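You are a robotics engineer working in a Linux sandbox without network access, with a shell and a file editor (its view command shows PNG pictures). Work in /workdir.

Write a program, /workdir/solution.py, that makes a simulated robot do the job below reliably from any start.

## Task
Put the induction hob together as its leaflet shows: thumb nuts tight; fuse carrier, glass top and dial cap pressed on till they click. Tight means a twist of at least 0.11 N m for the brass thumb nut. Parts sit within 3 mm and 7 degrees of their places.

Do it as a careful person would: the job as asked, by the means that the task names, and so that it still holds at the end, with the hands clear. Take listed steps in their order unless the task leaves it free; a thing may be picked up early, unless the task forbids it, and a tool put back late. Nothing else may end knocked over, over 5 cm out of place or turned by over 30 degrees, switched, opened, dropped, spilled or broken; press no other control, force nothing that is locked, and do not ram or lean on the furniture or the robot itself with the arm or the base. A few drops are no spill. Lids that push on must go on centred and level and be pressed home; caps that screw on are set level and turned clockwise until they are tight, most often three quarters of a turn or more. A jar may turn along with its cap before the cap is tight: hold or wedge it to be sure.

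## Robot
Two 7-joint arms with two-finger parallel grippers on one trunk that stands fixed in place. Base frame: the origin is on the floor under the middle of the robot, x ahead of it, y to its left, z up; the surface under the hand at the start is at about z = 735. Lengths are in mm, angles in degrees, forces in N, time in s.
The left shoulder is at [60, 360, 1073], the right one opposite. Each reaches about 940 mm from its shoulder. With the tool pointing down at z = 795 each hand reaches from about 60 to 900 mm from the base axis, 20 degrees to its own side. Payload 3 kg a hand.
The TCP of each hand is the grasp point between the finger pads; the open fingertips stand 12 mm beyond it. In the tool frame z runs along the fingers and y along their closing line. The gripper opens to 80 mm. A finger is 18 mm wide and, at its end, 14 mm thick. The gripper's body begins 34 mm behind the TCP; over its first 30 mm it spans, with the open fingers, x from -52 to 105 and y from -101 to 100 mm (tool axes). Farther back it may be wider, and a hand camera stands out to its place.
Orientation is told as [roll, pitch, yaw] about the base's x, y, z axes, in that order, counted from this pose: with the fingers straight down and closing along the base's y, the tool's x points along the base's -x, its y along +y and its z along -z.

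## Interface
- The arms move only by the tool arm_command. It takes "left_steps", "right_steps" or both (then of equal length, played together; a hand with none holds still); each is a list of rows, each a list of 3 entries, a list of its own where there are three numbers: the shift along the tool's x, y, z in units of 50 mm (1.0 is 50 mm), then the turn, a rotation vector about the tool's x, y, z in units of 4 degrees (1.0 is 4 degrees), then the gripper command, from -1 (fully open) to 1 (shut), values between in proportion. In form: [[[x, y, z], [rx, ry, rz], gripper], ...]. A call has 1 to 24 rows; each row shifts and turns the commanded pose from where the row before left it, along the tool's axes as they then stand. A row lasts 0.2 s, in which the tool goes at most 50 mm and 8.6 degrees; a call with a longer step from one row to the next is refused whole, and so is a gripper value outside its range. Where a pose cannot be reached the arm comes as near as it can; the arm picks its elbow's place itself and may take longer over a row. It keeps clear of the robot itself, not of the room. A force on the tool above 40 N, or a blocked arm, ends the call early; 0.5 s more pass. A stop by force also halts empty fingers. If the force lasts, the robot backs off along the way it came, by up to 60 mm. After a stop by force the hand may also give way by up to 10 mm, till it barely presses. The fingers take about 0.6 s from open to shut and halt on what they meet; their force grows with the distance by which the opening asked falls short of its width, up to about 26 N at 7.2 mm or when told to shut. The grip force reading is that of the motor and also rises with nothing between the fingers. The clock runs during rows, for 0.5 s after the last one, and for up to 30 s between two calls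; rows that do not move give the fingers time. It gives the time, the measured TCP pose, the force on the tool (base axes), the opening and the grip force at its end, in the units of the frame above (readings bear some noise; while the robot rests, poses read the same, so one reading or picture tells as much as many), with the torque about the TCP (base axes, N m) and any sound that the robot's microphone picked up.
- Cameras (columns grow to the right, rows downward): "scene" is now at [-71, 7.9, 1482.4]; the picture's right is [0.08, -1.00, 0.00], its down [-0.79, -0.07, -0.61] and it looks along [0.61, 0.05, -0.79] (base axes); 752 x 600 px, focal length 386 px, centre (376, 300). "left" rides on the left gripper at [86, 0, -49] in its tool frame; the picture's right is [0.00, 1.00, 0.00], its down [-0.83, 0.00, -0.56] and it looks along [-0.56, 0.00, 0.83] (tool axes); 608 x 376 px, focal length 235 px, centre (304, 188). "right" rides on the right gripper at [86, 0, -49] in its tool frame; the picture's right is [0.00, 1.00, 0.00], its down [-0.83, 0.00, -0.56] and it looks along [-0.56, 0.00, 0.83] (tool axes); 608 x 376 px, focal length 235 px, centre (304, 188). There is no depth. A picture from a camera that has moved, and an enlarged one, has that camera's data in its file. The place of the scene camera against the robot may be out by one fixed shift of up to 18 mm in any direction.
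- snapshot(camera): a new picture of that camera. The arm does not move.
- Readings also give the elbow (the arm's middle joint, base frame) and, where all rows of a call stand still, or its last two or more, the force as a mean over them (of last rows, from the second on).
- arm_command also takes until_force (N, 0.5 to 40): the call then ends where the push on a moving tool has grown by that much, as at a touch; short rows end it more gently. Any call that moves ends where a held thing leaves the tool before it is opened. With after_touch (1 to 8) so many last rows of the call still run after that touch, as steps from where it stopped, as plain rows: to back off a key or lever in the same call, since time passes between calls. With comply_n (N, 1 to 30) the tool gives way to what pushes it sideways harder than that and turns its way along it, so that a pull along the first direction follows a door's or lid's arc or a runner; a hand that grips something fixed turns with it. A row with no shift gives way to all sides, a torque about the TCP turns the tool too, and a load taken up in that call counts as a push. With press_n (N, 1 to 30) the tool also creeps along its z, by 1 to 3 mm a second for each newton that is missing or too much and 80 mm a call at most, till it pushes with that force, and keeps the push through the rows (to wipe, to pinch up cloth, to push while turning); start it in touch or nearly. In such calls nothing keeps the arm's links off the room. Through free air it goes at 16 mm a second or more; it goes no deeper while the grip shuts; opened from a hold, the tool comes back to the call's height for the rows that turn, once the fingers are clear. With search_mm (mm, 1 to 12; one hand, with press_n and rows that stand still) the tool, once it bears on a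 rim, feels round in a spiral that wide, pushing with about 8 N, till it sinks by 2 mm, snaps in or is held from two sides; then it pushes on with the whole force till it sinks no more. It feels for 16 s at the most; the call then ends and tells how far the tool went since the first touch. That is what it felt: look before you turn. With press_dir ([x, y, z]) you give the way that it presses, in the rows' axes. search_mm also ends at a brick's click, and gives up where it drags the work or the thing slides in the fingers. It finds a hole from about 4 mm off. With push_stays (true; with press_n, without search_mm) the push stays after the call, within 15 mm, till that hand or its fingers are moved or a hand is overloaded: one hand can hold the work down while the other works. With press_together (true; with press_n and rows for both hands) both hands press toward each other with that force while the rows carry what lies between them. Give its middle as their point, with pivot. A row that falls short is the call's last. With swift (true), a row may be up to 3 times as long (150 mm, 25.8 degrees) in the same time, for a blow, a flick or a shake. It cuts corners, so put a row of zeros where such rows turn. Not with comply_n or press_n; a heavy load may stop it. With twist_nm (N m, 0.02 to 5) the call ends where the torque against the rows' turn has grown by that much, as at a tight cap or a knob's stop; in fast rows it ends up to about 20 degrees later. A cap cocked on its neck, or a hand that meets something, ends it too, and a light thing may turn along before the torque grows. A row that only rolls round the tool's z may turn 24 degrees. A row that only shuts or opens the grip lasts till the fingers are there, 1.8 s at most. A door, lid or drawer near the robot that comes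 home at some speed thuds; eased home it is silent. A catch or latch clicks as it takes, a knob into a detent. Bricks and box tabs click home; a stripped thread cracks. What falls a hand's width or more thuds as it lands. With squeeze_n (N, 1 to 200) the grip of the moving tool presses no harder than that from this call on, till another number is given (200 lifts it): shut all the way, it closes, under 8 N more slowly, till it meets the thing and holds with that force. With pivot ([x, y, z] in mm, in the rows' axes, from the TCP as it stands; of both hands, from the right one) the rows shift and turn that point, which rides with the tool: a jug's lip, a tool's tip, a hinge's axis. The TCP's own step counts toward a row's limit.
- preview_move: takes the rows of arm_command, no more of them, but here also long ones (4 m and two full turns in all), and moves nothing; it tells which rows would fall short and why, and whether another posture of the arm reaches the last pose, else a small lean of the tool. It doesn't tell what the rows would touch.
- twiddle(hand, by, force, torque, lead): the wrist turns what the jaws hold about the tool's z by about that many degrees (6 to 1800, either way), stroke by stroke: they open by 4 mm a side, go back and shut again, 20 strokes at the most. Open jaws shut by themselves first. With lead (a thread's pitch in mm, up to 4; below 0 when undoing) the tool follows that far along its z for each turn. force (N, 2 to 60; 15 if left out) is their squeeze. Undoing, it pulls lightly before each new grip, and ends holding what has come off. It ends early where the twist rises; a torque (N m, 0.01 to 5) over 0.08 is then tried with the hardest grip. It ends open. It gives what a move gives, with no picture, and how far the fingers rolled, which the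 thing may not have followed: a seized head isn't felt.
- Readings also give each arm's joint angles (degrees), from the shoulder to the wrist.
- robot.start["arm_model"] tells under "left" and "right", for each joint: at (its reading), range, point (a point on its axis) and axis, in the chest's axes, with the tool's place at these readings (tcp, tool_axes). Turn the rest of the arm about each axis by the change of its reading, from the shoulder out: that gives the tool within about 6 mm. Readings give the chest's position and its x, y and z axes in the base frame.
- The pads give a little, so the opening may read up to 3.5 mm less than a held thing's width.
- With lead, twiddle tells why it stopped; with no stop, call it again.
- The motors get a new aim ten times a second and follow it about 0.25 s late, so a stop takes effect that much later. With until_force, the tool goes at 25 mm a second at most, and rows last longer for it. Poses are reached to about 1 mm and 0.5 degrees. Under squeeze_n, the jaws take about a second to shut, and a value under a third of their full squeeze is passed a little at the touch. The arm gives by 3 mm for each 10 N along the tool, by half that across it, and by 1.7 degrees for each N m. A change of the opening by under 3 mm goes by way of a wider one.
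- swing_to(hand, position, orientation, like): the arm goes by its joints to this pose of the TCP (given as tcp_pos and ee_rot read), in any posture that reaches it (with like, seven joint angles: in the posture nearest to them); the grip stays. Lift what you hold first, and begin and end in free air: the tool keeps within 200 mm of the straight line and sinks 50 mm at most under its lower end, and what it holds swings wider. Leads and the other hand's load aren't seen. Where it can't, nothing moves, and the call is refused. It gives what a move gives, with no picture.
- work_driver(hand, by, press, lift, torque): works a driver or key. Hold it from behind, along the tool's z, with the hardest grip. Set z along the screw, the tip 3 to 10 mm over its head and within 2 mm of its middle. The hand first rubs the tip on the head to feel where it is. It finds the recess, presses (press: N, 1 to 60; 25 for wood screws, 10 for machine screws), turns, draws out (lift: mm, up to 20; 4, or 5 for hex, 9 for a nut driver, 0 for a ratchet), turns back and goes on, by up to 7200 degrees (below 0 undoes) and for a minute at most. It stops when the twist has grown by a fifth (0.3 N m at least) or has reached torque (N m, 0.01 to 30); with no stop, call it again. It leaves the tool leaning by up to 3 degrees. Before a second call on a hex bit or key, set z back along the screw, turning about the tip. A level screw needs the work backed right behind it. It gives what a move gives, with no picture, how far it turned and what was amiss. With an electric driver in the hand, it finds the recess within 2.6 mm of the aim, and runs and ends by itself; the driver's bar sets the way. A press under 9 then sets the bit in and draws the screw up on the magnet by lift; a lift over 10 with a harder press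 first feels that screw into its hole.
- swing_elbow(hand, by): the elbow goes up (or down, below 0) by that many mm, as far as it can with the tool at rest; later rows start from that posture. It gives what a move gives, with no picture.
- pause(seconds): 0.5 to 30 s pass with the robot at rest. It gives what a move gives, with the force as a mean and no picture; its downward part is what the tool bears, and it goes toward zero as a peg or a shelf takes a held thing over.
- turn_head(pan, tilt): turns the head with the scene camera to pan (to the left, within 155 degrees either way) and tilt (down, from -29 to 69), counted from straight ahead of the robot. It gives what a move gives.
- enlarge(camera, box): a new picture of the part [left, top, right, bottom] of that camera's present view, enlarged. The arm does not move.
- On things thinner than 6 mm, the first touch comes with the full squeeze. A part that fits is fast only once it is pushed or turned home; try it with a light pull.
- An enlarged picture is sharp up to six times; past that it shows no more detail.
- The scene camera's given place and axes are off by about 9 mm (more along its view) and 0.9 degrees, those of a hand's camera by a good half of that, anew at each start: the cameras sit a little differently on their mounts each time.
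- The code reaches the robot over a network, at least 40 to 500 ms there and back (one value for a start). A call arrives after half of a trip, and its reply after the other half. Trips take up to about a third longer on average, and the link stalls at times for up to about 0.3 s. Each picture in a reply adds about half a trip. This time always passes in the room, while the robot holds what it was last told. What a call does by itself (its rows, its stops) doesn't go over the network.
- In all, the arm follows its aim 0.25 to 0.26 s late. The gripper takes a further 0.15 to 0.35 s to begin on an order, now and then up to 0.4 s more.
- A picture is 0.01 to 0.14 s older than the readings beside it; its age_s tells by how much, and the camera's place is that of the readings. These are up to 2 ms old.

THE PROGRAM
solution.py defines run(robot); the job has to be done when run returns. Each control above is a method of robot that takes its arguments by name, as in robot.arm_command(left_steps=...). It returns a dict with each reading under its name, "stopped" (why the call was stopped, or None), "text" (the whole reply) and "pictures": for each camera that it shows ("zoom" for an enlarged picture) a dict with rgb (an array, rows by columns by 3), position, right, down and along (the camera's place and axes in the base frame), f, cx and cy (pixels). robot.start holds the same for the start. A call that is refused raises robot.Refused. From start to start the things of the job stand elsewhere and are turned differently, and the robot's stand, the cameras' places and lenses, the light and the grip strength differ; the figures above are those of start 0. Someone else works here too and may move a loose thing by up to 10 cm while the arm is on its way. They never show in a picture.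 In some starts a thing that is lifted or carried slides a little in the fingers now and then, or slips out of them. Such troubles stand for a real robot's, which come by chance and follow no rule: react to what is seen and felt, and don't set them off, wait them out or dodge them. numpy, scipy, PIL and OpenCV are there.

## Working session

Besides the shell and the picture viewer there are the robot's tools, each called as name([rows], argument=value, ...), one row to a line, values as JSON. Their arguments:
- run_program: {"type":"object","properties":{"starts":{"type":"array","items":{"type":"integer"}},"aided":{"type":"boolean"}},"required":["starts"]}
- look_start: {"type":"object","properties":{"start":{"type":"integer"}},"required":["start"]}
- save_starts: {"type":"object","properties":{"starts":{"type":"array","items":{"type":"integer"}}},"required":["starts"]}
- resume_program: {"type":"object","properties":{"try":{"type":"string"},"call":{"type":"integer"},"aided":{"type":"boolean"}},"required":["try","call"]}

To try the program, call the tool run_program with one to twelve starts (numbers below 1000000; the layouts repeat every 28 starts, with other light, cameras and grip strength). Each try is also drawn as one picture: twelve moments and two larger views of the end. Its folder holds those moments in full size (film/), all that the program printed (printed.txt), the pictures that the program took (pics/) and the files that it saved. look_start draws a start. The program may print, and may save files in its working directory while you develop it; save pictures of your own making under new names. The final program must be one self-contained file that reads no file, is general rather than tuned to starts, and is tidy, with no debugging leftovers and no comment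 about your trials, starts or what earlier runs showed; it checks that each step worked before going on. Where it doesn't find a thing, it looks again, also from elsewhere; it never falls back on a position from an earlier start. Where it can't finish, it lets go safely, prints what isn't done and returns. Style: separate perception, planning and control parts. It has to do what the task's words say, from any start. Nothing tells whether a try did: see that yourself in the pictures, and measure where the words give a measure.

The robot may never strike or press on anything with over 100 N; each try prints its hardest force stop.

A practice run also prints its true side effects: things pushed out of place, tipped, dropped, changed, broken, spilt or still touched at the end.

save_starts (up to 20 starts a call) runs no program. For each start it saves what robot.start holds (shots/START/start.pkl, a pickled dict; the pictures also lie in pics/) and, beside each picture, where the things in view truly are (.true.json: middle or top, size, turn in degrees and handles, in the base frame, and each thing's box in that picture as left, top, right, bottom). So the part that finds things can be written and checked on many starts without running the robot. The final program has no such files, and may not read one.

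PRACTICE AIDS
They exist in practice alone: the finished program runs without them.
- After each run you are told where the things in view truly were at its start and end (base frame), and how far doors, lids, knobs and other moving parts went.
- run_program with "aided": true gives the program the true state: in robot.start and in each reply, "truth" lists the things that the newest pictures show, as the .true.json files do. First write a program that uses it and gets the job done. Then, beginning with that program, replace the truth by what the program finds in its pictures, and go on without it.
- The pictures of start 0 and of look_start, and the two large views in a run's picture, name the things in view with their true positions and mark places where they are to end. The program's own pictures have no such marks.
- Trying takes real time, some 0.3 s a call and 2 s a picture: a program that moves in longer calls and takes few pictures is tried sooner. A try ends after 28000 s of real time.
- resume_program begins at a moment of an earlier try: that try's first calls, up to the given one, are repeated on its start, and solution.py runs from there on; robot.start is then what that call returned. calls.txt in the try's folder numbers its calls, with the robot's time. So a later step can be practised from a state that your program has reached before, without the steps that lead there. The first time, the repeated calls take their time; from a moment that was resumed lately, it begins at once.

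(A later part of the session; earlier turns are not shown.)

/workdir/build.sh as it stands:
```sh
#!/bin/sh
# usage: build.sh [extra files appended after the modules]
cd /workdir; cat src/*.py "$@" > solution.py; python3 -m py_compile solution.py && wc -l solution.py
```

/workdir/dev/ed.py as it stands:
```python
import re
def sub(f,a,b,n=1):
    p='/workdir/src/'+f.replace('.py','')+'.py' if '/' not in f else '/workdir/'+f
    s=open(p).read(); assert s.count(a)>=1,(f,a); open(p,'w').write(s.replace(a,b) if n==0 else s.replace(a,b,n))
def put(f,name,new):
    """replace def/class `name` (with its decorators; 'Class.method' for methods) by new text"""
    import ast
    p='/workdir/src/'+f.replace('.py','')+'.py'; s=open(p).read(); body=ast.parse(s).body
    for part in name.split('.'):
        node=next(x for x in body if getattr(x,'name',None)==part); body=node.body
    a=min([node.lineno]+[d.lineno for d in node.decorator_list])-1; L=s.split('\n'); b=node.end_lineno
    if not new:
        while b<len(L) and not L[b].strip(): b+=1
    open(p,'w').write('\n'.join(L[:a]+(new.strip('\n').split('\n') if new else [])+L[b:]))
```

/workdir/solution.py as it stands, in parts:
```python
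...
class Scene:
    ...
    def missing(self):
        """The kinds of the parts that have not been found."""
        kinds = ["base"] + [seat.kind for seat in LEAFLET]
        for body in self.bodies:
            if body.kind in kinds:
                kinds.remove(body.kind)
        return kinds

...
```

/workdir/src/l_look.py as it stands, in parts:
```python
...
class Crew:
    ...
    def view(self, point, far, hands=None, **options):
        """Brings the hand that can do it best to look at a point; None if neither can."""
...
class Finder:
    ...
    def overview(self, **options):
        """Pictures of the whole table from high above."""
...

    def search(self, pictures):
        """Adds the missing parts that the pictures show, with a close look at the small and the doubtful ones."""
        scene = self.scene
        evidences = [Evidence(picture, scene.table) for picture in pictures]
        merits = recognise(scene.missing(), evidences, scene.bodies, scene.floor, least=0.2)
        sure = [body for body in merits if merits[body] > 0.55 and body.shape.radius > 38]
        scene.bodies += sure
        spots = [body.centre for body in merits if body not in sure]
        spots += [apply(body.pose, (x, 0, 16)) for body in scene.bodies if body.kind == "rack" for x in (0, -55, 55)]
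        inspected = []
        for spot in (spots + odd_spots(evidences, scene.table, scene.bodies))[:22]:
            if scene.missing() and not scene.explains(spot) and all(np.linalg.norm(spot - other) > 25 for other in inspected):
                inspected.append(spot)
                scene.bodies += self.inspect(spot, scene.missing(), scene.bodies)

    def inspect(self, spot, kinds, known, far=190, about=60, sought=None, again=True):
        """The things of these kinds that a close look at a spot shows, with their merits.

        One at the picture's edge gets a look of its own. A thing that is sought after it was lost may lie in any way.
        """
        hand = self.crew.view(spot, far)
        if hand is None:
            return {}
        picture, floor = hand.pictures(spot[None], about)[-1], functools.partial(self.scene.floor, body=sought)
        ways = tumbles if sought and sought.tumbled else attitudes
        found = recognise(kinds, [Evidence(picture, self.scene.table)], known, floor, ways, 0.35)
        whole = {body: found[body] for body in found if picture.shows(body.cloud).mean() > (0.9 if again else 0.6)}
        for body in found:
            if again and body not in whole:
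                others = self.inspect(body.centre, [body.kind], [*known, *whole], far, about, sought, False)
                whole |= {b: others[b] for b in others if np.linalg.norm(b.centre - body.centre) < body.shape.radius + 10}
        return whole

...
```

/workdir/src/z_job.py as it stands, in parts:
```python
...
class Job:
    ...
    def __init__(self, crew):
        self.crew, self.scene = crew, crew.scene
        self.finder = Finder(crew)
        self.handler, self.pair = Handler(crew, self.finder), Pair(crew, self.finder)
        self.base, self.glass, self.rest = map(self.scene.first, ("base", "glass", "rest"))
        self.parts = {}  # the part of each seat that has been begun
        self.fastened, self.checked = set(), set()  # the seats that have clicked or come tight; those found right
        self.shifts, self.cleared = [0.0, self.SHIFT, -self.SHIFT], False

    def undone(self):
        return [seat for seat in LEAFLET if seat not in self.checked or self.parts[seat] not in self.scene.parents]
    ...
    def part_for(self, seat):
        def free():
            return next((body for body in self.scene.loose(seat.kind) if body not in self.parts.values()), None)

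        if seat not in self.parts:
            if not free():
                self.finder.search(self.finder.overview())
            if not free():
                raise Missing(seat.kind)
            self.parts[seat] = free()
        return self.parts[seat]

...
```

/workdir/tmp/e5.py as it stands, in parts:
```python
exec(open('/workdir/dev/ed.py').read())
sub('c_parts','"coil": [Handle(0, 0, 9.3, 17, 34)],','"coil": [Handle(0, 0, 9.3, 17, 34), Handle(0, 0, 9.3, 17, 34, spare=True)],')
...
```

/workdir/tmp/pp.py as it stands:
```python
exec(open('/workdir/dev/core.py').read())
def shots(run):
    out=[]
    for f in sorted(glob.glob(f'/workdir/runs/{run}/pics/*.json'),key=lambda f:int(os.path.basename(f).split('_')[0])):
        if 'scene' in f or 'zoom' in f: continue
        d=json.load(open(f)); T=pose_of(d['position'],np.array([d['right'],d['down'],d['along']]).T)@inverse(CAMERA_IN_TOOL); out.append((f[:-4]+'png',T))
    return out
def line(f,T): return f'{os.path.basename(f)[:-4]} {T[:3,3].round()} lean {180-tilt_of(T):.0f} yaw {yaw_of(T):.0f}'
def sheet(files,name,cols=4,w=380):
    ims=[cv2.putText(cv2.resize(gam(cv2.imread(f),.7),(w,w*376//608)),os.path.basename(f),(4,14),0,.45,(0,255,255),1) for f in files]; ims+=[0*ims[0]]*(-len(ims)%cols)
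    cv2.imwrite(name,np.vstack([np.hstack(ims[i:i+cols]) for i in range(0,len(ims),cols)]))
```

```bash
cd /workdir && cat > tmp/e6.py <<'E'
exec(open('/workdir/dev/ed.py').read())
sub('l_look','def search(self, pictures):','def search(self, pictures, slant=0):')
sub('l_look','scene.bodies += self.inspect(spot, scene.missing(), scene.bodies)','scene.bodies += self.inspect(spot, scene.missing(), scene.bodies, slant=slant)')
sub('l_look','sought=None, again=True):','sought=None, again=True, slant=0):')
sub('l_look','        hand = self.crew.view(spot, far)\n','        hand = self.crew.view(spot, far, slant=slant)\n')
sub('z_job','''        self.shifts, self.cleared = [0.0, self.SHIFT, -self.SHIFT], False
''','''        self.shifts, self.cleared = [0.0, self.SHIFT, -self.SHIFT], False
        self.slants = itertools.cycle((28, 0, 42))  # each new search looks from another angle, since a sheen may hide a part
''')
sub('z_job','self.finder.search(self.finder.overview())','self.finder.search(self.finder.overview(), next(self.slants))')
E
python3 tmp/e6.py && ./build.sh && grep -n "slant" src/l_look.py src/z_job.py | cut -c1-160 && W=200 Q=1 timeout 200 ./dry.sh 032_start133 | tail -3; rm -rf bak/src_035; cp -r src bak/src_035; grep -c "tlog\|truth" solution.py
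```

```text
3378 solution.py
src/l_look.py:94:    def search(self, pictures, slant=0):
src/l_look.py:107:                scene.bodies += self.inspect(spot, scene.missing(), scene.bodies, slant=slant)
src/l_look.py:109:    def inspect(self, spot, kinds, known, far=190, about=60, sought=None, again=True, slant=0):
src/l_look.py:114:        hand = self.crew.view(spot, far, slant=slant)
src/l_look.py:261:            for facing, far, along, slant in views:
src/l_look.py:262:                if crew.view(apply(glass.pose, (along, 0, 30)), far, [hand], facing=-hand.reach.sign * facing, slant=slant):
src/z_job.py:21:        self.slants = itertools.cycle((28, 0, 42))  # each new search looks from another angle, since a sheen may hide a part
src/z_job.py:155:                self.finder.search(self.finder.overview(), next(self.slants))
133 OK 22s 3 guidR19@816 coilL28@852 dispR19@811 PAIRb PAIRg
0
```

run_program(starts=[151,152,153,154], aided=false)

```text
start 151: the program ran to its end; ended at 1897 s after 853 calls; force stops 0; side effects: none; picture: runs/035_start151/film.png
truly, at the start (base frame, mm): hob base middle [742.0, 313.0, 761.0], turned -136.0 degrees; hob fan rotor middle [802.0, 56.0, 743.0], turned -106.0 degrees; hob fan bracket middle [655.0, 465.0, 741.0], turned 31.0 degrees; air guide middle [801.0, -91.0, 748.0], turned -124.0 degrees; hob main board middle [668.0, -186.0, 746.0], turned -142.0 degrees; hob heat sink middle [877.0, -114.0, 749.0], turned -54.0 degrees; mains inlet middle [308.0, 117.0, 745.0], turned -132.0 degrees; vent grille middle [838.0, -184.0, 747.0], turned 25.0 degrees; hob coil middle [920.0, 186.0, 744.0], turned -136.0 degrees; heat sensor middle [526.0, -204.0, 743.0], turned -165.0 degrees; green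 key board middle [786.0, -272.0, 752.0], turned -108.0 degrees; display module middle [684.0, -299.0, 744.0], turned 118.0 degrees; red fuse carrier middle [546.0, -153.0, 744.0], turned -151.0 degrees; brass thumb nut middle [584.0, 398.0, 741.0], turned 86.0 degrees; brass thumb nut middle [554.0, 328.0, 741.0], turned 170.0 degrees; brass thumb nut middle [465.0, 236.0, 741.0], turned -51.0 degrees
truly, at the end (base frame, mm): hob base middle [746.0, -199.0, 761.0], turned -140.0 degrees; vent grille middle [819.0, -63.0, 759.0], turned -140.0 degrees; hob glass top middle [746.0, -199.0, 788.0], turned -140.0 degrees; hob dial cap middle [626.0, -245.0, 811.0], turned -105.0 degrees
Trying again: the coil is not where it was.
Trying again: the inlet is not where it was.

start 152: the program ran to its end; ended at 1810 s after 875 calls; force stops 0; side effects: none; picture: runs/035_start152/film.png
truly, at the start (base frame, mm): hob base middle [709.0, 314.0, 761.0], turned -136.0 degrees; hob fan rotor middle [778.0, 59.0, 743.0], turned -141.0 degrees; hob fan bracket middle [598.0, 422.0, 741.0], turned 39.0 degrees; air guide middle [780.0, -63.0, 748.0], turned 49.0 degrees; hob main board middle [654.0, -159.0, 746.0], turned -135.0 degrees; hob heat sink middle [709.0, -37.0, 750.0], turned 51.0 degrees; mains inlet middle [320.0, 100.0, 745.0], turned -164.0 degrees; vent grille middle [800.0, -246.0, 747.0], turned 6.0 degrees; hob coil middle [912.0, 182.0, 744.0], turned -140.0 degrees; heat sensor middle [844.0, -4.0, 743.0], turned -138.0 degrees; green key board middle [694.0, -225.0, 752.0], turned -43.0 degrees; display module middle [709.0, -349.0, 744.0], turned 130.0 degrees; red fuse carrier middle [524.0, -155.0, 744.0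], turned 77.0 degrees; brass thumb nut middle [252.0, 88.0, 741.0], turned -152.0 degrees; brass thumb nut middle [435.0, 239.0, 741.0], turned 116.0 degrees; brass thumb nut middle [473.0, 288.0, 741.0], turned -40.0 degrees
truly, at the end (base frame, mm): hob base middle [738.0, -195.0, 761.0], turned -136.0 degrees; vent grille middle [805.0, -55.0, 759.0], turned 43.0 degrees; hob glass top middle [738.0, -195.0, 788.0], turned -137.0 degrees; hob dial cap middle [621.0, -248.0, 811.0], turned -62.0 degrees
Trying again: the display has slid in the fingers.

start 153: the program ran to its end; ended at 1767 s after 989 calls; force stops 0; side effects: none; picture: runs/035_start153/film.png
truly, at the start (base frame, mm): hob base middle [787.0, -48.0, 761.0], turned -179.0 degrees; hob fan rotor middle [647.0, -299.0, 743.0], turned -148.0 degrees; hob fan bracket middle [805.0, 106.0, 741.0], turned 171.0 degrees; air guide middle [391.0, -503.0, 748.0], turned 127.0 degrees; hob main board middle [423.0, -323.0, 746.0], turned 176.0 degrees; hob heat sink middle [504.0, -236.0, 753.0], turned 179.0 degrees; mains inlet middle [427.0, 134.0, 745.0], turned 171.0 degrees; vent grille middle [528.0, -474.0, 747.0], turned 98.0 degrees; hob coil middle [825.0, -278.0, 744.0], turned 180.0 degrees; heat sensor middle [550.0, -429.0, 743.0], turned -142.0 degrees; green key board middle [429.0, -408.0, 752.0], turned -92.0 degrees; display module middle [288.0, -416.0, 744.0], turned 82.0 degrees; red fuse carrier middle [313.0, -276.0, 744.0], turned 78.0 degrees; brass thumb nut middle [706.0, 96.0, 741.0], turned -3.0 degrees; brass thumb nut middle [603.0, 23.0, 741.0], turned 112.0 degrees; brass thumb nut middle [553.0, 96.0, 741.0], turned -77.0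 degrees
truly, at the end (base frame, mm): hob base middle [712.0, -160.0, 761.0], turned 79.0 degrees; mains inlet middle [627.0, -73.0, 761.0], turned 79.0 degrees; hob glass top middle [712.0, -160.0, 788.0], turned 79.0 degrees; hob dial cap middle [776.0, -49.0, 811.0], turned -2.0 degrees
Trying again: the nut is not where it was.
Trying again: the display is not where it was.

start 154: the program ran to its end; ended at 588 s after 358 calls; force stops 0; side effects: none; picture: runs/035_start154/film.png
truly, at the start (base frame, mm): hob base middle [761.0, 405.0, 761.0], turned -134.0 degrees; hob fan rotor middle [768.0, 118.0, 743.0], turned -131.0 degrees; hob fan bracket middle [641.0, 497.0, 741.0], turned -137.0 degrees; air guide middle [858.0, -128.0, 748.0], turned 95.0 degrees; hob main board middle [677.0, -71.0, 746.0], turned -136.0 degrees; hob heat sink middle [656.0, 36.0, 753.0], turned -137.0 degrees; mains inlet middle [562.0, 437.0, 745.0], turned -51.0 degrees; vent grille middle [830.0, -32.0, 747.0], turned 85.0 degrees; hob coil middle [888.0, 226.0, 744.0], turned -135.0 degrees; heat sensor middle [507.0, -93.0, 743.0], turned -69.0 degrees; green key board middle [730.0, -239.0, 752.0], turned -99.0 degrees; display module middle [629.0, -182.0, 744.0], turned -40.0 degrees; red fuse carrier middle [576.0, -168.0, 744.0], turned 2.0 degrees; brass thumb nut middle [517.0, 328.0, 741.0], turned -164.0 degrees; brass thumb nut middle [367.0, 202.0, 741.0], turned 95.0 degrees; hob glass top middle [511.0, 129.0, 778.0], turned -135.0 degrees
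truly, at the end (base frame, mm): hob base middle [761.0, 405.0, 761.0], turned -134.0 degrees; hob fan rotor middle [768.0, 118.0, 743.0], turned -131.0 degrees; hob fan bracket middle [641.0, 497.0, 741.0], turned -137.0 degrees; air guide middle [858.0, -128.0, 748.0], turned 95.0 degrees; hob main board middle [677.0, -71.0, 746.0], turned -136.0 degrees; hob heat sink middle [656.0, 36.0, 753.0], turned -137.0 degrees; mains inlet middle [562.0, 437.0, 745.0], turned -51.0 degrees; vent grille middle [830.0, -32.0, 747.0], turned 85.0 degrees; hob coil middle [888.0, 226.0, 744.0], turned -135.0 degrees; heat sensor middle [507.0, -93.0, 743.0], turned -69.0 degrees; green key board middle [730.0, -239.0, 752.0], turned -99.0 degrees; display module middle [629.0, -182.0, 744.0], turned -40.0 degrees; red fuse carrier middle [576.0, -168.0, 744.0], turned 2.0 degrees; brass thumb nut middle [367.0, 202.0, 741.0], turned 95.0 degrees; hob glass top middle [511.0, 129.0, 778.0], turned -135.0 degrees; hob dial cap middle [437.0, 285.0, 743.0], turned -51.0 degrees
Trying again: the nut is not where it was.
Trying again: the nut is not to be found.
Trying again: the nut is not to be found.
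Gave up: the nut is not to be found. Not done: guide, rotor, bracket, main board, fuse, sink, grille, inlet, coil, sensor, nut, nut, nut, key board, display, glass, cap
```

```bash
cd /workdir; cat runs/035_start154/printed.txt; cut -c1-150 runs/035_start154/calls.txt | sed -n 95,215p
```

```text
Trying again: the nut is not where it was.
Trying again: the nut is not to be found.
Trying again: the nut is not to be found.
Gave up: the nut is not to be found. Not done: guide, rotor, bracket, main board, fuse, sink, grille, inlet, coil, sensor, nut, nut, nut, key board, display, glass, cap
95 193.9 s enlarge
96 195.3 s arm_command
97 196.2 s arm_command
98 197.8 s arm_command
99 199.2 s arm_command
100 200.7 s arm_command
101 202.5 s arm_command
102 206.1 s arm_command
103 206.3 s snapshot
104 208.2 s arm_command
105 208.4 s snapshot
106 210.3 s arm_command
107 210.6 s snapshot
108 212.4 s arm_command
109 212.6 s snapshot
110 214.6 s arm_command
111 214.9 s snapshot
112 216.8 s arm_command
113 217.0 s snapshot
114 217.4 s enlarge
115 219.2 s arm_command
116 219.4 s snapshot
117 219.8 s enlarge
118 221.8 s arm_command
119 222.0 s snapshot
120 222.6 s enlarge
121 224.6 s arm_command
122 224.9 s snapshot
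123 225.2 s enlarge
124 227.9 s arm_command
125 228.2 s snapshot
126 231.1 s arm_command
127 231.4 s snapshot
128 236.6 s arm_command
129 236.8 s snapshot
130 240.3 s arm_command
131 240.5 s snapshot
132 242.8 s arm_command
133 243.0 s snapshot
134 248.3 s arm_command
135 252.1 s arm_command
136 252.3 s snapshot
137 256.2 s arm_command
138 256.4 s snapshot
139 256.8 s enlarge
140 261.6 s arm_command
141 262.6 s arm_command
142 266.4 s arm_command
143 266.6 s snapshot
144 267.0 s enlarge
145 272.1 s arm_command
146 272.4 s snapshot
147 272.7 s enlarge
148 276.4 s arm_command
149 276.6 s snapshot
150 277.2 s enlarge
151 280.2 s arm_command
152 280.4 s snapshot
153 280.8 s enlarge
154 283.1 s arm_command
155 283.4 s snapshot
156 285.7 s arm_command
157 286.0 s snapshot
158 287.7 s arm_command
159 288.0 s snapshot
160 291.5 s arm_command
161 291.8 s snapshot
162 294.6 s arm_command
163 294.8 s snapshot
164 295.2 s enlarge
165 297.2 s arm_command
166 297.4 s snapshot
167 297.7 s enlarge
168 299.5 s arm_command
169 299.7 s snapshot
170 302.7 s arm_command
171 303.0 s snapshot
172 304.7 s arm_command
173 305.0 s snapshot
174 307.0 s arm_command
175 307.2 s snapshot
176 309.0 s arm_command
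177 309.2 s snapshot
178 313.9 s arm_command
179 314.1 s snapshot
180 315.8 s arm_command
181 316.0 s snapshot
182 317.8 s arm_command
183 318.0 s snapshot
184 319.7 s arm_command
185 320.0 s snapshot
186 322.0 s arm_command
187 326.5 s arm_command
188 326.8 s snapshot
189 328.4 s arm_command
190 328.6 s snapshot
191 330.1 s arm_command
192 330.4 s snapshot
193 332.5 s arm_command
194 332.7 s snapshot
195 334.8 s arm_command
196 335.0 s snapshot
197 336.9 s arm_command
198 337.1 s snapshot
199 337.5 s enlarge
200 339.3 s arm_command
201 339.5 s snapshot
202 339.9 s enlarge
203 341.9 s arm_command
204 342.1 s snapshot
205 342.5 s enlarge
206 344.6 s arm_command
207 344.9 s snapshot
208 345.2 s enlarge
209 347.9 s arm_command
210 348.1 s snapshot
211 350.9 s arm_command
212 351.1 s snapshot
213 356.2 s arm_command
214 356.5 s snapshot
215 360.1 s arm_command
```

View /workdir/runs/035_start154/film.png

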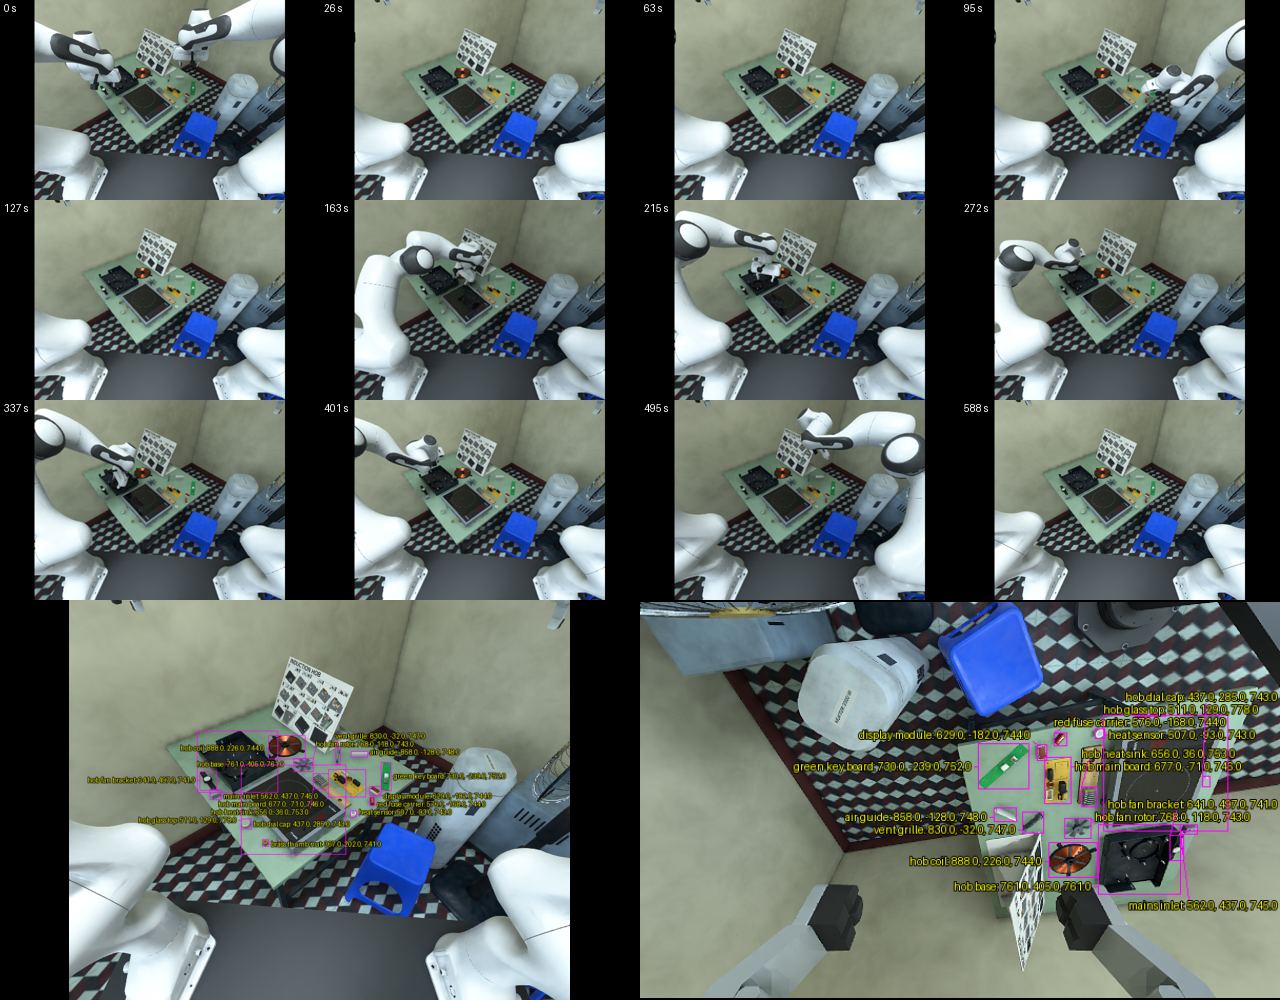

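```bash
cd /workdir && cat > tmp/r2.py <<'E'
exec(open('/workdir/tmp/pp.py').read())
S=shots('035_start154')
for f,T in S[20:75]: print(line(f,T))
E
python3 tmp/r2.py
```

```text
053_right [ 574. -200.  854.] lean 24 yaw 17
056_right [ 521. -188.  856.] lean 24 yaw 20
062_left [406. 184. 842.] lean 34 yaw 153
066_left [559. 325. 842.] lean 34 yaw 176
069_left [481. 276. 845.] lean 34 yaw 169
073_left [693.  57. 854.] lean 34 yaw -149
076_left [783. 160. 844.] lean 34 yaw -109
081_right [545. -71. 846.] lean 34 yaw -149
086_left [605. 443. 848.] lean 34 yaw -171
090_left [648.  11. 855.] lean 34 yaw -154
095_right [609. -22. 854.] lean 34 yaw -148
100_left [674. 184. 841.] lean 34 yaw 136
103_left [611.  12. 841.] lean 34 yaw 120
107_left [873. 454. 841.] lean 34 yaw 38
110_left [787. -32. 844.] lean 34 yaw 3
115_left [517. 329. 822.] lean 19 yaw 120
125_left [561. 325. 902.] lean 33 yaw 176
127_left [603. 370. 902.] lean 34 yaw -179
129_left [519. 371. 903.] lean 34 yaw -179
131_left [517. 276. 903.] lean 34 yaw 170
134_left [603. 279. 902.] lean 34 yaw 171
136_left [621. 393. 867.] lean 34 yaw -177
139_left [500. 391. 867.] lean 34 yaw -176
142_left [500. 256. 868.] lean 34 yaw 167
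145_left [620. 260. 867.] lean 34 yaw 169
149_left [ 494.   93. 1046.] lean 34 yaw 149
151_left [ 697.  301. 1045.] lean 34 yaw 147
153_left [ 782.   66. 1047.] lean 34 yaw 41
156_left [ 808.  499. 1047.] lean 34 yaw 42
158_left [ 818.  269. 1045.] lean 34 yaw 25
161_right [ 718. -114. 1048.] lean 34 yaw -73
164_right [581.  95. 854.] lean 34 yaw -82
169_left [678. 183. 854.] lean 34 yaw 136
173_left [872. 454. 853.] lean 34 yaw 38
176_left [632. 100. 855.] lean 34 yaw 39
179_left [768. 422. 915.] lean 34 yaw 37
182_left [676. 442. 915.] lean 34 yaw 7
184_left [675. 364. 917.] lean 34 yaw 0
187_left [758. 362. 915.] lean 34 yaw 0
189_left [590. 111. 894.] lean 34 yaw -25
191_left [493. 120. 905.] lean 24 yaw -29
194_left [495.  42. 903.] lean 24 yaw -36
197_left [593.  30. 895.] lean 34 yaw -32
199_left [646. 267. 895.] lean 34 yaw -9
202_left [562. 264. 896.] lean 34 yaw -11
204_left [546. 191. 905.] lean 24 yaw -19
206_left [646. 185. 896.] lean 34 yaw -17
208_left [906. 516. 893.] lean 34 yaw 11
210_left [823. 514. 894.] lean 34 yaw 12
212_left [821. 435. 895.] lean 34 yaw 6
215_left [907. 435. 896.] lean 34 yaw 5
218_left [514. 285. 902.] lean 34 yaw 86
220_left [560. 326. 904.] lean 34 yaw 91
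222_left [477. 326. 902.] lean 34 yaw 91
224_left [490. 245. 902.] lean 34 yaw 110
```

```bash
cd /workdir && cat > tmp/r2.py <<'E'
exec(open('/workdir/tmp/pp.py').read())
R='/workdir/runs/035_start154/pics/'
sheet([R+n+'.png' for n in '066_left 115_left 125_left 127_left 129_left 131_left 134_left 136_left 139_left 142_left 145_left 151_left'.split()],'tmp/r2.png',3,560)
E
python3 tmp/r2.py
```

```text
(no output)
```

View /workdir/tmp/r2.png

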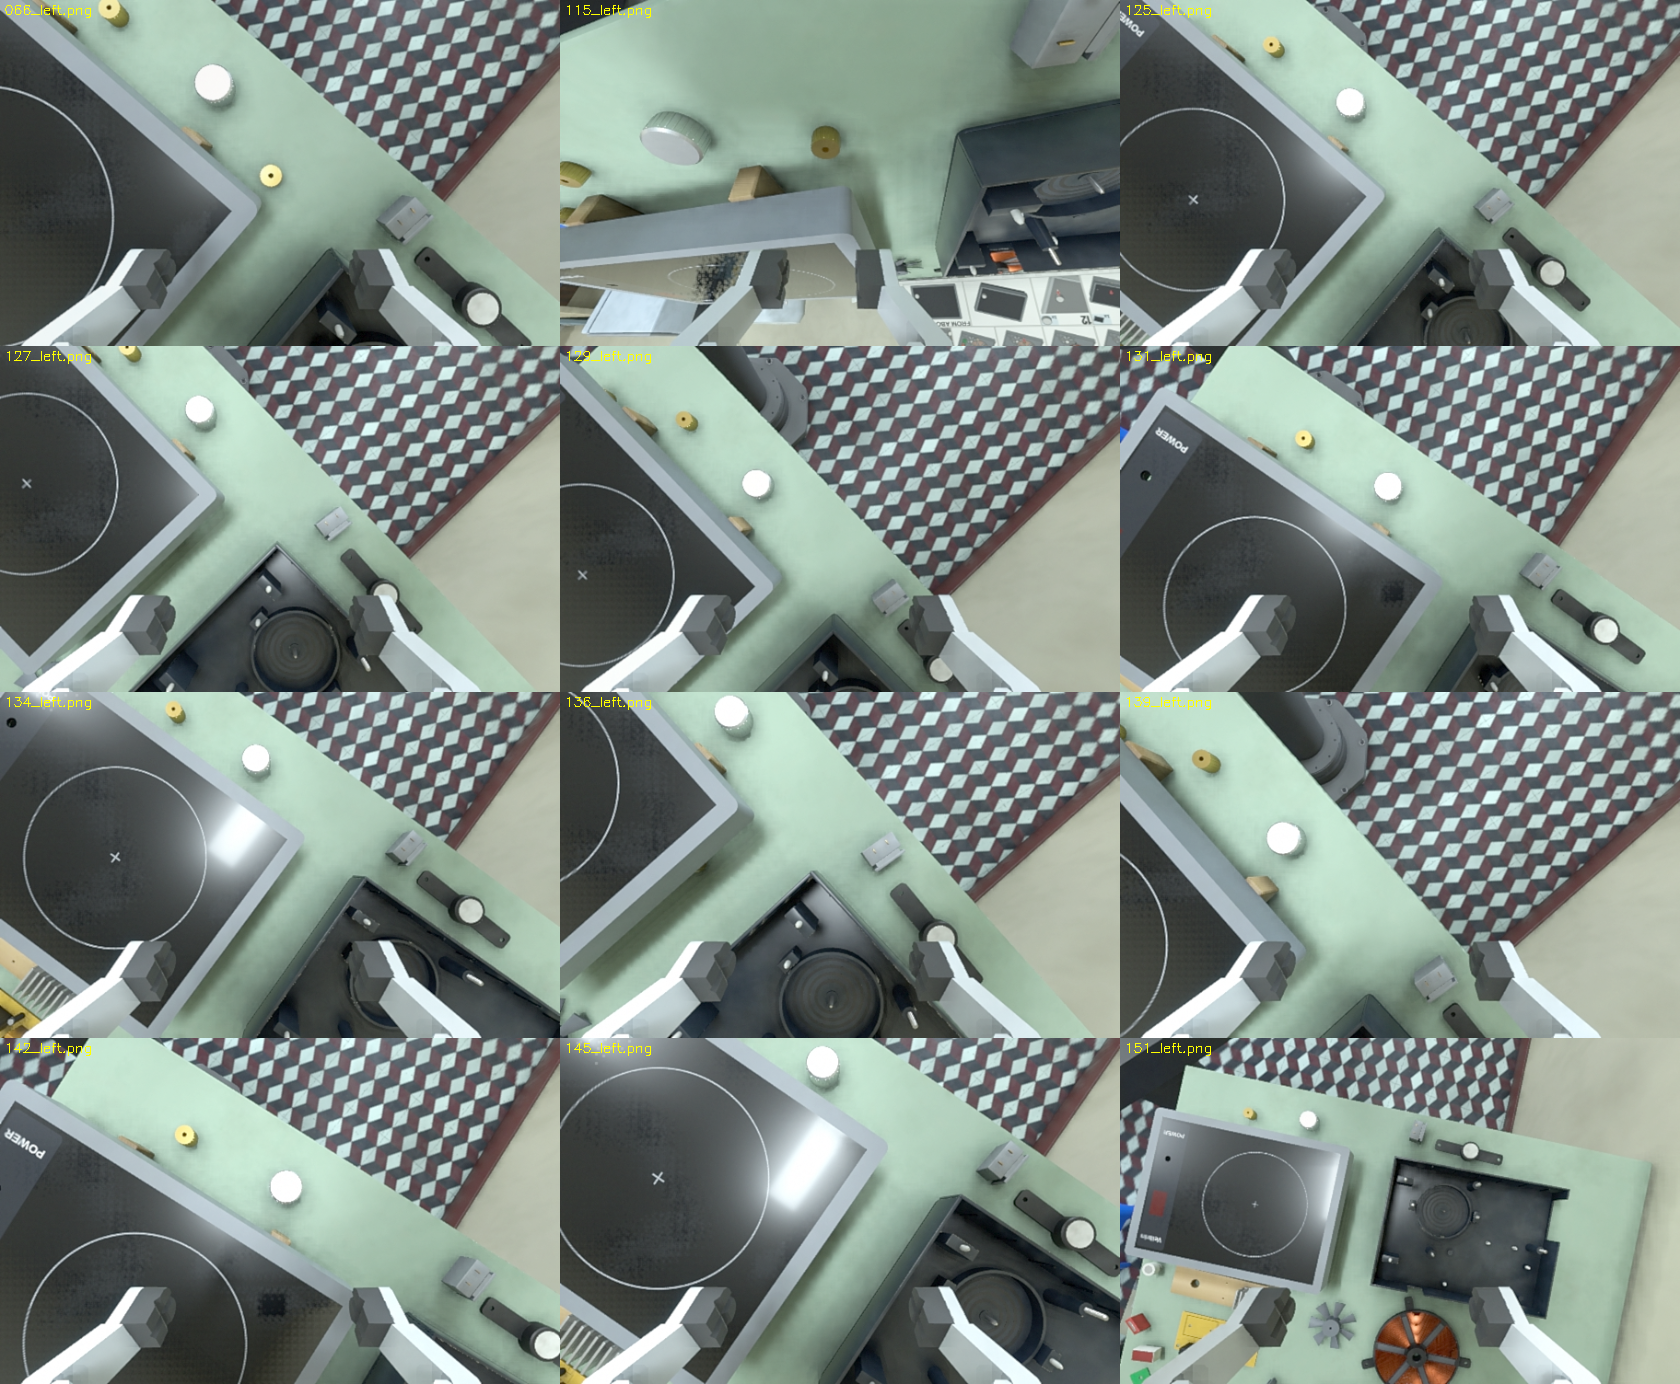

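```bash
cd /workdir && sed -n 1,235p src/m_handle.py; cat dev/dry.py
```

```text
# ======================================================================================
# Control: taking, carrying and seating a part
# ======================================================================================

class Handler:
    """Moves things with one hand. Each method begins from whatever state an earlier try has left."""

    def __init__(self, crew, finder):
        self.crew, self.scene, self.finder = crew, crew.scene, finder

    def holder(self, body):
        return next((hand for hand in self.crew.hands if hand.load is body), None)

    def fetch(self, body, goals, lean=90):
        """Gets a thing into a hand that can set it down at one of the goals, if need be by way of a free place."""
        crew, holds = self.crew, holds_of(self.crew.reaches, body.kind, lean)
        for _ in range(10):
            hand = self.holder(body)
            carry = hand and hand.grip.lean < lean + 8 and plan_carry([(hand.reach, hand.grip)], None, goals, crew.relief())
            if carry:
                return hand, carry.goal
            if not hand and fallen(body.kind, body.pose):
                self.set_upright(body)
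                continue
            if not hand:
                self.make_room(body)
            if hand or not self.take(body, lambda: plan_carry(holds, body.pose, goals, crew.relief(body))):
                next_holds = onward(holds, goals, crew.relief(body))
                if not next_holds:
                    break
                self.put_aside(body, next_holds)
        raise NoWay(f"no grip on the {body.kind} leads to its place")

    def put_aside(self, body, next_holds=None, later=None):
        """Sets a thing down at a free place from where one of the next holds can take it; later is the relief to go by."""
        crew, hand, kind = self.crew, self.holder(body), body.kind
        next_holds = holds_of(crew.reaches, kind, 10)[:40] if next_holds is None else next_holds

        def plan(holds, then, attitude=np.eye(3)):
            relief = crew.relief(body)
            return plan_staging(kind, holds, None if hand else body.pose, relief, later or relief, then, attitude)

        def plan_from_hand():
            holds, lying = [(hand.reach, hand.grip)], attitude_of(unit(nearest_up(kind, body.pose)))
            return (plan(holds, next_holds) or plan(holds, holds) or plan(holds, holds, lying)
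                    or plan(holds, holds, TOOL_DOWN @ hand.hold[:3, :3]))

        def plan_from_rest():
            holds, easy = holds_of(crew.reaches, kind), holds_of(crew.reaches, kind, 19)[:40]
            carry = plan(holds, next_holds) or plan(holds, easy)
            if carry is None and body.pose[2, 3] > self.scene.table.z + 25:
                return plan(holds_with(crew.reaches, turning_grips(kind, (0, 0, 1), (0, 0, 1))), easy)
            return carry

        carry = plan_from_hand() if hand else self.take(body, plan_from_rest)
        if carry is None:
            raise NoWay(f"there is no free place for the {kind}")
        self.set_down(self.holder(body), carry.goal)

    def make_room(self, body):
        """Moves the loose parts that keep the hands from a thing out of the way, or else shoves the thing itself."""
        crew, scene = self.crew, self.scene

        def free(gone, pose=body.pose):
            if fallen(body.kind, pose):
                return plan_righting(crew.reaches, Body(body.kind, pose), crew.relief(body, *gone)) is not None
            return can_take(holds_of(crew.reaches, body.kind), pose, crew.relief(body, *gone))

        near = [other for other in scene.loose() if other is not body and distance(other.pose, body.pose) < 330]
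        if free([]):
            return
        if free(near):
            for other in sorted(near, key=lambda item: -distance(item.pose, body.pose)):
                fewer = [item for item in near if item is not other]
                near = fewer if free(fewer) else near
            with contextlib.suppress(NoWay):
                for other in near:
                    self.put_aside(other, later=Relief(scene.table, [*scene.bodies, Body("base", flat_pose(*body.pose[:3, 3]))]))
                return
        self.shove(body, functools.partial(free, []))

    def shove(self, body, wanted):
        """Slides a thing to a wanted pose with shut fingers, if there is a way to do so."""
        crew = self.crew
        found = plan_shove(crew.reaches, body, crew.relief(), crew.relief(body), wanted)
        if found is None:
            return
        hand, (_, start, shift) = crew.use(found[0]), found
        hand.asked = 0.0
        hand.travel(raised(start, 60), crew.relief())
        self.finder.confirm(body, hand.pictures(body.cloud))
        hand.move(raised(start, np.ptp(body.cloud[:, 2]) + 6))
        if hand.feel(start, 3, 5) and distance(hand.tool, start) > 2.5:
            hand.fail(start, f"met something beside the {body.kind}")
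        hand.feel(shifted(start, shift), 5, 10)
        hand.move(shifted(hand.tool, -6 * unit(shift)), step=6)
        self.scene.move(body, shifted(body.pose, (hand.tool - start)[:3, 3] * (1, 1, 0)))
        hand.rise(60, 10)
        hand.jaws(60)
        self.finder.track(body, hand)

    def set_upright(self, body):
        """Turns a part that has fallen over nearer to upright."""
        self.make_room(body)
        carry = self.take(body, lambda: plan_righting(self.crew.reaches, body, self.crew.relief(body)))
        if carry is None:
            raise NoWay(f"the {body.kind} has fallen over and can't be set upright")
        self.set_down(self.holder(body), carry.goal)

    def take(self, body, plan):
        """Looks at a thing from just above, grips it and lifts it a little.

        Plan gives the carry for its present pose. That carry is the result; None if there is none.
        """
        crew = self.crew
        for _ in range(4):
            carry = plan()
            if carry is None:
                return None
            hand, planned = crew.use(carry.reach), body.pose
            hand.asked = taking(carry.reach, carry.grip, planned, crew.relief(body))[1]
            hand.travel(raised(planned @ carry.grip.entry, 70), crew.relief())
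            self.finder.confirm(body, hand.pictures(body.cloud))
            if fallen(body.kind, body.pose) != fallen(body.kind, planned):
                raise Trouble(f"the {body.kind} does not lie as it seemed")
            taken = taking(carry.reach, carry.grip, body.pose, crew.relief(body))
            if taken and distance(planned, body.pose) < 15 and angle_between(planned, body.pose) < 12:
                self.grasp(hand, body, carry.grip, taken[1])
                return carry
        raise Trouble(f"the {body.kind} can't be gripped")

    def grasp(self, hand, body, grip, opening):
        goal = body.pose @ grip.entry
        clear = max(8.0, body.cloud[:, 2].max() - apply(goal, (0, 0, 12))[2] + 3)
        way = unit(UP - goal[2, 1] * goal[:3, 1])
        hand.asked = opening
        hand.move(shifted(goal, (clear + 6) * way))
        hand.move(shifted(goal, clear * way))
        met = hand.feel(goal, 3, 6) or (distance(hand.tool, goal) > 1.2 and hand.feel(goal, 3, 6))
        if met and distance(hand.tool, goal) > 2.5:
            hand.fail(goal, f"met something beside the {body.kind}")
        hand.jaws(0)
        if not hand.spans(grip.handle.width):
            hand.jaws(opening)
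            body.upset()
            raise Lost(body)
        off_centre = pose_of(apply(inverse(hand.tool), goal[:3, 3]) * (1, 0, 1))
        hand.load, hand.grip, hand.hold = body, grip, off_centre @ inverse(grip.tool)
        self.scene.parents.pop(body, None)
        hand.move(raised(hand.tool, 14), step=4)
        self.see_load(hand)

    def see_load(self, hand, pictures=None):
        """Finds how the load sits in the fingers, where it may have slid."""
        body, scene = hand.load, self.scene
        pictures = pictures or hand.pictures(apply(hand.tool @ hand.hold, body.shape.hull), 3)
        tool = pictures[0].screens[0].pose
        scene.move(body, tool @ hand.hold)
        firm, loose = (Belief(spread, tool[:3, :3]) for spread in ((1, 0.5, 1, 0.4, 1, 1), (2, 0.5, 2, 1, 3, 1)))
        borne, pose = scene.trial(body, body.pose, pictures, firm, (2, 1, 0.5, 0.3))
        best = borne
        for slide in slides():
            if best > min(0.93, body.borne - 0.05):
                break
            other = scene.trial(body, tool @ slide @ hand.hold, pictures, loose, (2.5, 1, 0.5, 0.3))
            score = other[0] - 0.03 - 0.005 * angle_between(other[1], body.pose)
            if score > best:
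                best, (borne, pose) = score, other
        hand.sees_load = borne > 0.42
        if not hand.sees_load:
            return
        scene.move(body, pose)
        hand.hold, body.borne = inverse(tool) @ pose, max(borne, 0.7)
        if distance(inverse(hand.hold), hand.grip.tool) > 3 or angle_between(inverse(hand.hold), hand.grip.tool) > 6:
            hand.grip = Grip(inverse(hand.hold), hand.grip.handle)

    def bring(self, hand, pose):
        body = hand.load
        hand.travel(pose @ inverse(hand.hold), self.crew.relief(), apply(hand.hold, body.shape.cloud[::5]), body.kind == "base")

    def let_go(self, hand, height=60):
        body, grip = hand.load, hand.grip
        self.scene.move(body, hand.tool @ hand.hold)
        hand.load = None
        hand.jaws(grip.opening(2.5 + grip.handle.retreat / 10, False))
        if grip.handle.retreat:
            hand.play(hand.rows([hand.tool @ pose_of(-grip.handle.retreat * UP)], 8))
        hand.rise(22, 6)
        hand.rise(height - 22)

    def set_down(self, hand, goal):
        """Carries the load to a flat place."""
        body = hand.load
        self.bring(hand, raised(goal, 24))
        self.see_load(hand)
        tool = goal @ inverse(hand.hold)
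        hand.descend(raised(tool, 4 if hand.sees_load else 14), 1.0)
        hand.feel(raised(tool, -6), 1, 5 if body.kind == "base" else 3)
        self.let_go(hand)
        self.scene.move(body, settled(body.kind, body.pose, apply(goal, body.shape.hull)[:, 2].min()))
        self.finder.track(body, hand)

    def seat(self, body, seat):
        """Carries a part over its seat, lines it up by sight and lowers it; gives the hand, which still holds it."""
        scene, parent = self.scene, self.scene.first(seat.parent)
        hand, goal = self.fetch(body, seat.poses(parent.pose), seat.lean)
        self.bring(hand, raised(goal, seat.entry + 22))
        for height in (22, 7):
            hand.descend(raised(goal, seat.entry + height) @ inverse(hand.hold), 2.0)
            goal = self.line_up(hand, seat, goal)
        downhill = 0 * UP
        for miss in misses():
            hand.descend(shifted(goal, miss + downhill + (seat.entry + 1.5) * UP) @ inverse(hand.hold))
            if self.lower(hand, seat, goal):
                scene.parents[body] = parent
                return hand
            lean = (hand.tool @ hand.hold - goal)[:3, 2] * (1, 1, 0)
            downhill = 0.8 * unit(lean) * (np.linalg.norm(lean) > 0.07)  # away from the side that has caught on the rim
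            hand.rise(seat.entry + 7 - hand.height_over(goal), 4)
            goal = self.line_up(hand, seat, goal)
        hand.rise(25, 10)
        body.upset()
        self.put_aside(body)
        raise Trouble(f"the {body.kind} does not go into its seat")

    def line_up(self, hand, seat, goal):
        """Sees the load and its seat in the same pictures, and gives the pose that it is to have."""
        body, grip = hand.load, hand.grip
        pictures = hand.pictures(np.vstack([apply(pose, body.shape.hull) for pose in (hand.tool @ hand.hold, goal)]), 12)
        self.see_load(hand, pictures)
        self.see_parent(seat, pictures)
        goal = seat.nearest(self.scene.first(seat.parent).pose, body.pose)
        if hand.grip is not grip and not setting(hand.reach, hand.grip, [goal], self.crew.relief()):
"""kinematic dry run of the job: python3 dev/dry.py RUN_startS[:seed] ...  (seed shuffles the small parts)"""
exec(open('/workdir/dev/core.py').read())
import traceback
V=os.environ.get('V'); OUT=[]
def note(*a):
    OUT.append(' '.join(map(str,a)))
    if V: print('  ',*a)
class Robot:
    class Refused(Exception): pass
def play(self,rows,**k):
    for s,r,_ in rows: self._tool=squared(self._tool@pose_of(np.multiply(s,50),from_rotvec(np.radians(np.multiply(r,4)))))
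    return dict(stopped=None,text='')
def reading(self,name):
    if name=='grasp_force': return 30
    p=self.reach.solve(self._tool); self._j=p.joints if p else getattr(self,'_j',np.zeros(7)); return self._j
Hand.play=play; Hand.reading=reading; Hand.tool=property(lambda s:s._tool); Hand.wound=False
Hand.opening=property(lambda s:s.grip.handle.width if s.load else s.asked); Hand.spans=lambda s,w:True; Hand.pictures=lambda s,*a:[]; Hand.snapshot=lambda s:None
def swing(self,goal,*a): self._tool=goal; note('swing')
Hand.swing=swing; Link.clicked=lambda s:True
Finder.confirm=lambda s,b,p:s.scene.ground(b); Finder.follow=lambda *a:None; Handler.see_parent=lambda *a:None; Scene.refit=lambda *a,**k:True
def see_load(s,hand,*a): hand.sees_load=True; s.scene.move(hand.load,hand.tool@hand.hold); return True
Handler.see_load=see_load; Handler.error=lambda *a:(0,0)
def lower(s,hand,seat,goal): hand._tool=raised(goal,hand.grip.handle.short)@inverse(hand.hold); return True
Handler.lower=lower
def tighten(s,body,seat,hand): s.let_go(hand,45); return hand
Handler.tighten=tighten
def pmove(s,goals,*a,**k):
    if k.get('press_together'): goals=s.spread(goals,-3)
    for h,g in zip(s.hands,goals): h._tool=g
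    return dict(stopped=None,text='')
Pair.move=pmove; Pair.squeeze=property(lambda s:s.SQUEEZES[s.body.kind]); Pair.lower=lambda s,goal,*a:s.carry(raised(goal,0)@pose_of(np.r_[RNG.uniform(-2,2,2),0]*(s.body.kind=='glass' and goal[2,3]<770)))
def confirm(s,b,p):
    if b.kind=='glass' and getattr(b,'_at',None) is not b.pose and tilt_of(b.pose)<.3: s.scene.move(b,b.pose@pose_of(np.r_[RNG.uniform(-1.2,1.2,2),0]))
    s.scene.ground(b); b._at=b.pose
Finder.confirm=confirm
def inspect(s,spot,kinds,known,*a,**k):
    if s.crew.view(spot,210) is None: note('NOVIEW'); return []
    g=s.scene.first('glass'); out=[b for b in HID if np.linalg.norm((b.centre-spot)[:2])<75 and abs(apply(inverse(g.pose),b.centre)[0])>160]
    for b in out: HID.remove(b)
    return out
Finder.inspect=inspect; Finder.find_again=lambda *a:None; Finder.overview=lambda s:[]; Finder.search=lambda s,p:None
def wrapf(cls,name,f):
    o=getattr(cls,name)
    def g(*a,**k): f(*a); return o(*a,**k)
    setattr(cls,name,g)
wrapf(Handler,'grasp',lambda s,h,b,g,o:note(f'{b.kind[:4]}{h.side[0].upper()}{g.lean or ""}'+(f'@{h.reach.span(b.centre):.0f}' if h.reach.span(b.centre)>800 else '')))
wrapf(Handler,'set_down',lambda s,h,g:note('>'))
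wrapf(Pair,'take',lambda s,b,g:note('PAIR'+b.kind[0]))
_i=Trouble.__init__
def ti(s,*a): _i(s,*a); note('[!'+a[0].replace('there is no free place for the','noplace')+' @'+' '.join(f.name for f in traceback.extract_stack()[-4:-1] if f.name not in('g','__init__','put_aside'))+']')
Trouble.__init__=ti
def setup(run,seed=None):
    global HID,RNG
    RNG=np.random.default_rng(seed or 0); d=json.load(open(f'/workdir/runs/{run}/s_survey.json')); robot=Robot()
    robot.start=json.load(open('/workdir/runs/024_start28/s_survey.json'))['start'] if 'start' not in d else d['start']
    crew=Crew.__new__(Crew); crew.link=Link(robot); crew.hands=[Hand(crew.link,s) for s in('left','right')]; crew.reaches=[h.reach for h in crew.hands]; crew._relief=None,None; crew.surveyed=True; crew.give=0.
    crew.scene=sc=Scene(Table(*map(np.array,d['table']))); dz=735-sc.table.z; sc.table.pose[2,3]=735; sc.bodies=[Body(k,np.array(p)) for k,p,_ in d['bodies'] if k in SHAPES]
    for b in sc.bodies:
        if b.kind!='column': b.pose=raised(b.pose,dz)
    sc.first('glass').pose[2,3]=763; sc.first('base').pose[2,3]=735; rest=sc.first('rest'); rest.pose[2,3]=735
    if not sc.first('column'): sc.bodies+=[Body('column',pose_of(r.shoulder-360*UP)) for r in crew.reaches]
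    T=[t for f in sorted(glob.glob(f'/workdir/runs/{run}/s_clear.json')) for t in json.load(open(f))['truth']]; HID=[]; slots=[(140,90),(-140,-85),(140,-90),(-135,80)]
    for kind in sc.missing():
        c=[t for t in T if NAMES.get(t['name'])==kind and abs(t['foot_top_z'][0]-735)<1.5 and np.all(np.abs(apply(inverse(rest.pose),t['centre'])[:2])<(165,125)) and all(np.linalg.norm(b.centre-t['centre'])>15 for b in HID+sc.loose())]
        spot,yaw=(np.r_[c[0]['centre'][:2],735],c[0]['yaw']) if c else (apply(rest.pose,(*slots[len(HID)],0)),30)
        HID.append(Body(kind,resting(kind,np.eye(3),spot,yaw)))
    if seed:
        for group in (('guide','grille','rotor','bracket'),('fuse','inlet','nut','cap','sensor','display','sink'),('coil','main board','key board')):
            B=[b for b in sc.loose(*group) if b.pose[2,3]<736]; spots=[b.centre*(1,1,0)+735*UP for b in B]
            for _ in range(300):
                new=[Body(b.kind,resting(b.kind,np.eye(3),spots[k]+np.r_[RNG.uniform(-12,12,2),0],RNG.uniform(0,360))) for b,k in zip(B,RNG.permutation(len(B)))]
                if all(Relief(sc.table,sc.without(*B)+[o for o in new if o is not n]).room(n.cloud[::3]+UP*3)>=6 and sc.table.inset(n.cloud).min()>5 and min(r.span(n.centre) for r in crew.reaches)<880 for n in new):
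                    for b,n in zip(B,new): b.pose=n.pose
                    break
    for h in crew.hands: h._tool=h.reach.from_polar((550,-12*h.reach.sign,1335,0,0,33*h.reach.sign))
    return crew,Job(crew)
if __name__=='__main__':
  for arg in sys.argv[1:]:
    run,_,seed=arg.partition(':'); OUT.clear(); t=time.time(); crew,job=setup(run,int(seed or 0)); job.PATIENCE=3
    try:
        job.run(); ok='OK'
        if plan_press(crew.reaches,job.glass,crew.relief()) is None: note('NOPRESS')
    except Trouble: ok='FAIL'
    except Exception: ok='CRASH'; note(traceback.format_exc()[-600:])
    print(arg[4:].replace('start',''),ok,f'{time.time()-t:.0f}s',OUT.count('>'),' '.join(o for o in OUT if V or len(o)>7 or o[:4]=='PAIR' or ok=='' ) if os.environ.get('Q') else ' '.join(OUT).replace(' >','>'),flush=True)
```

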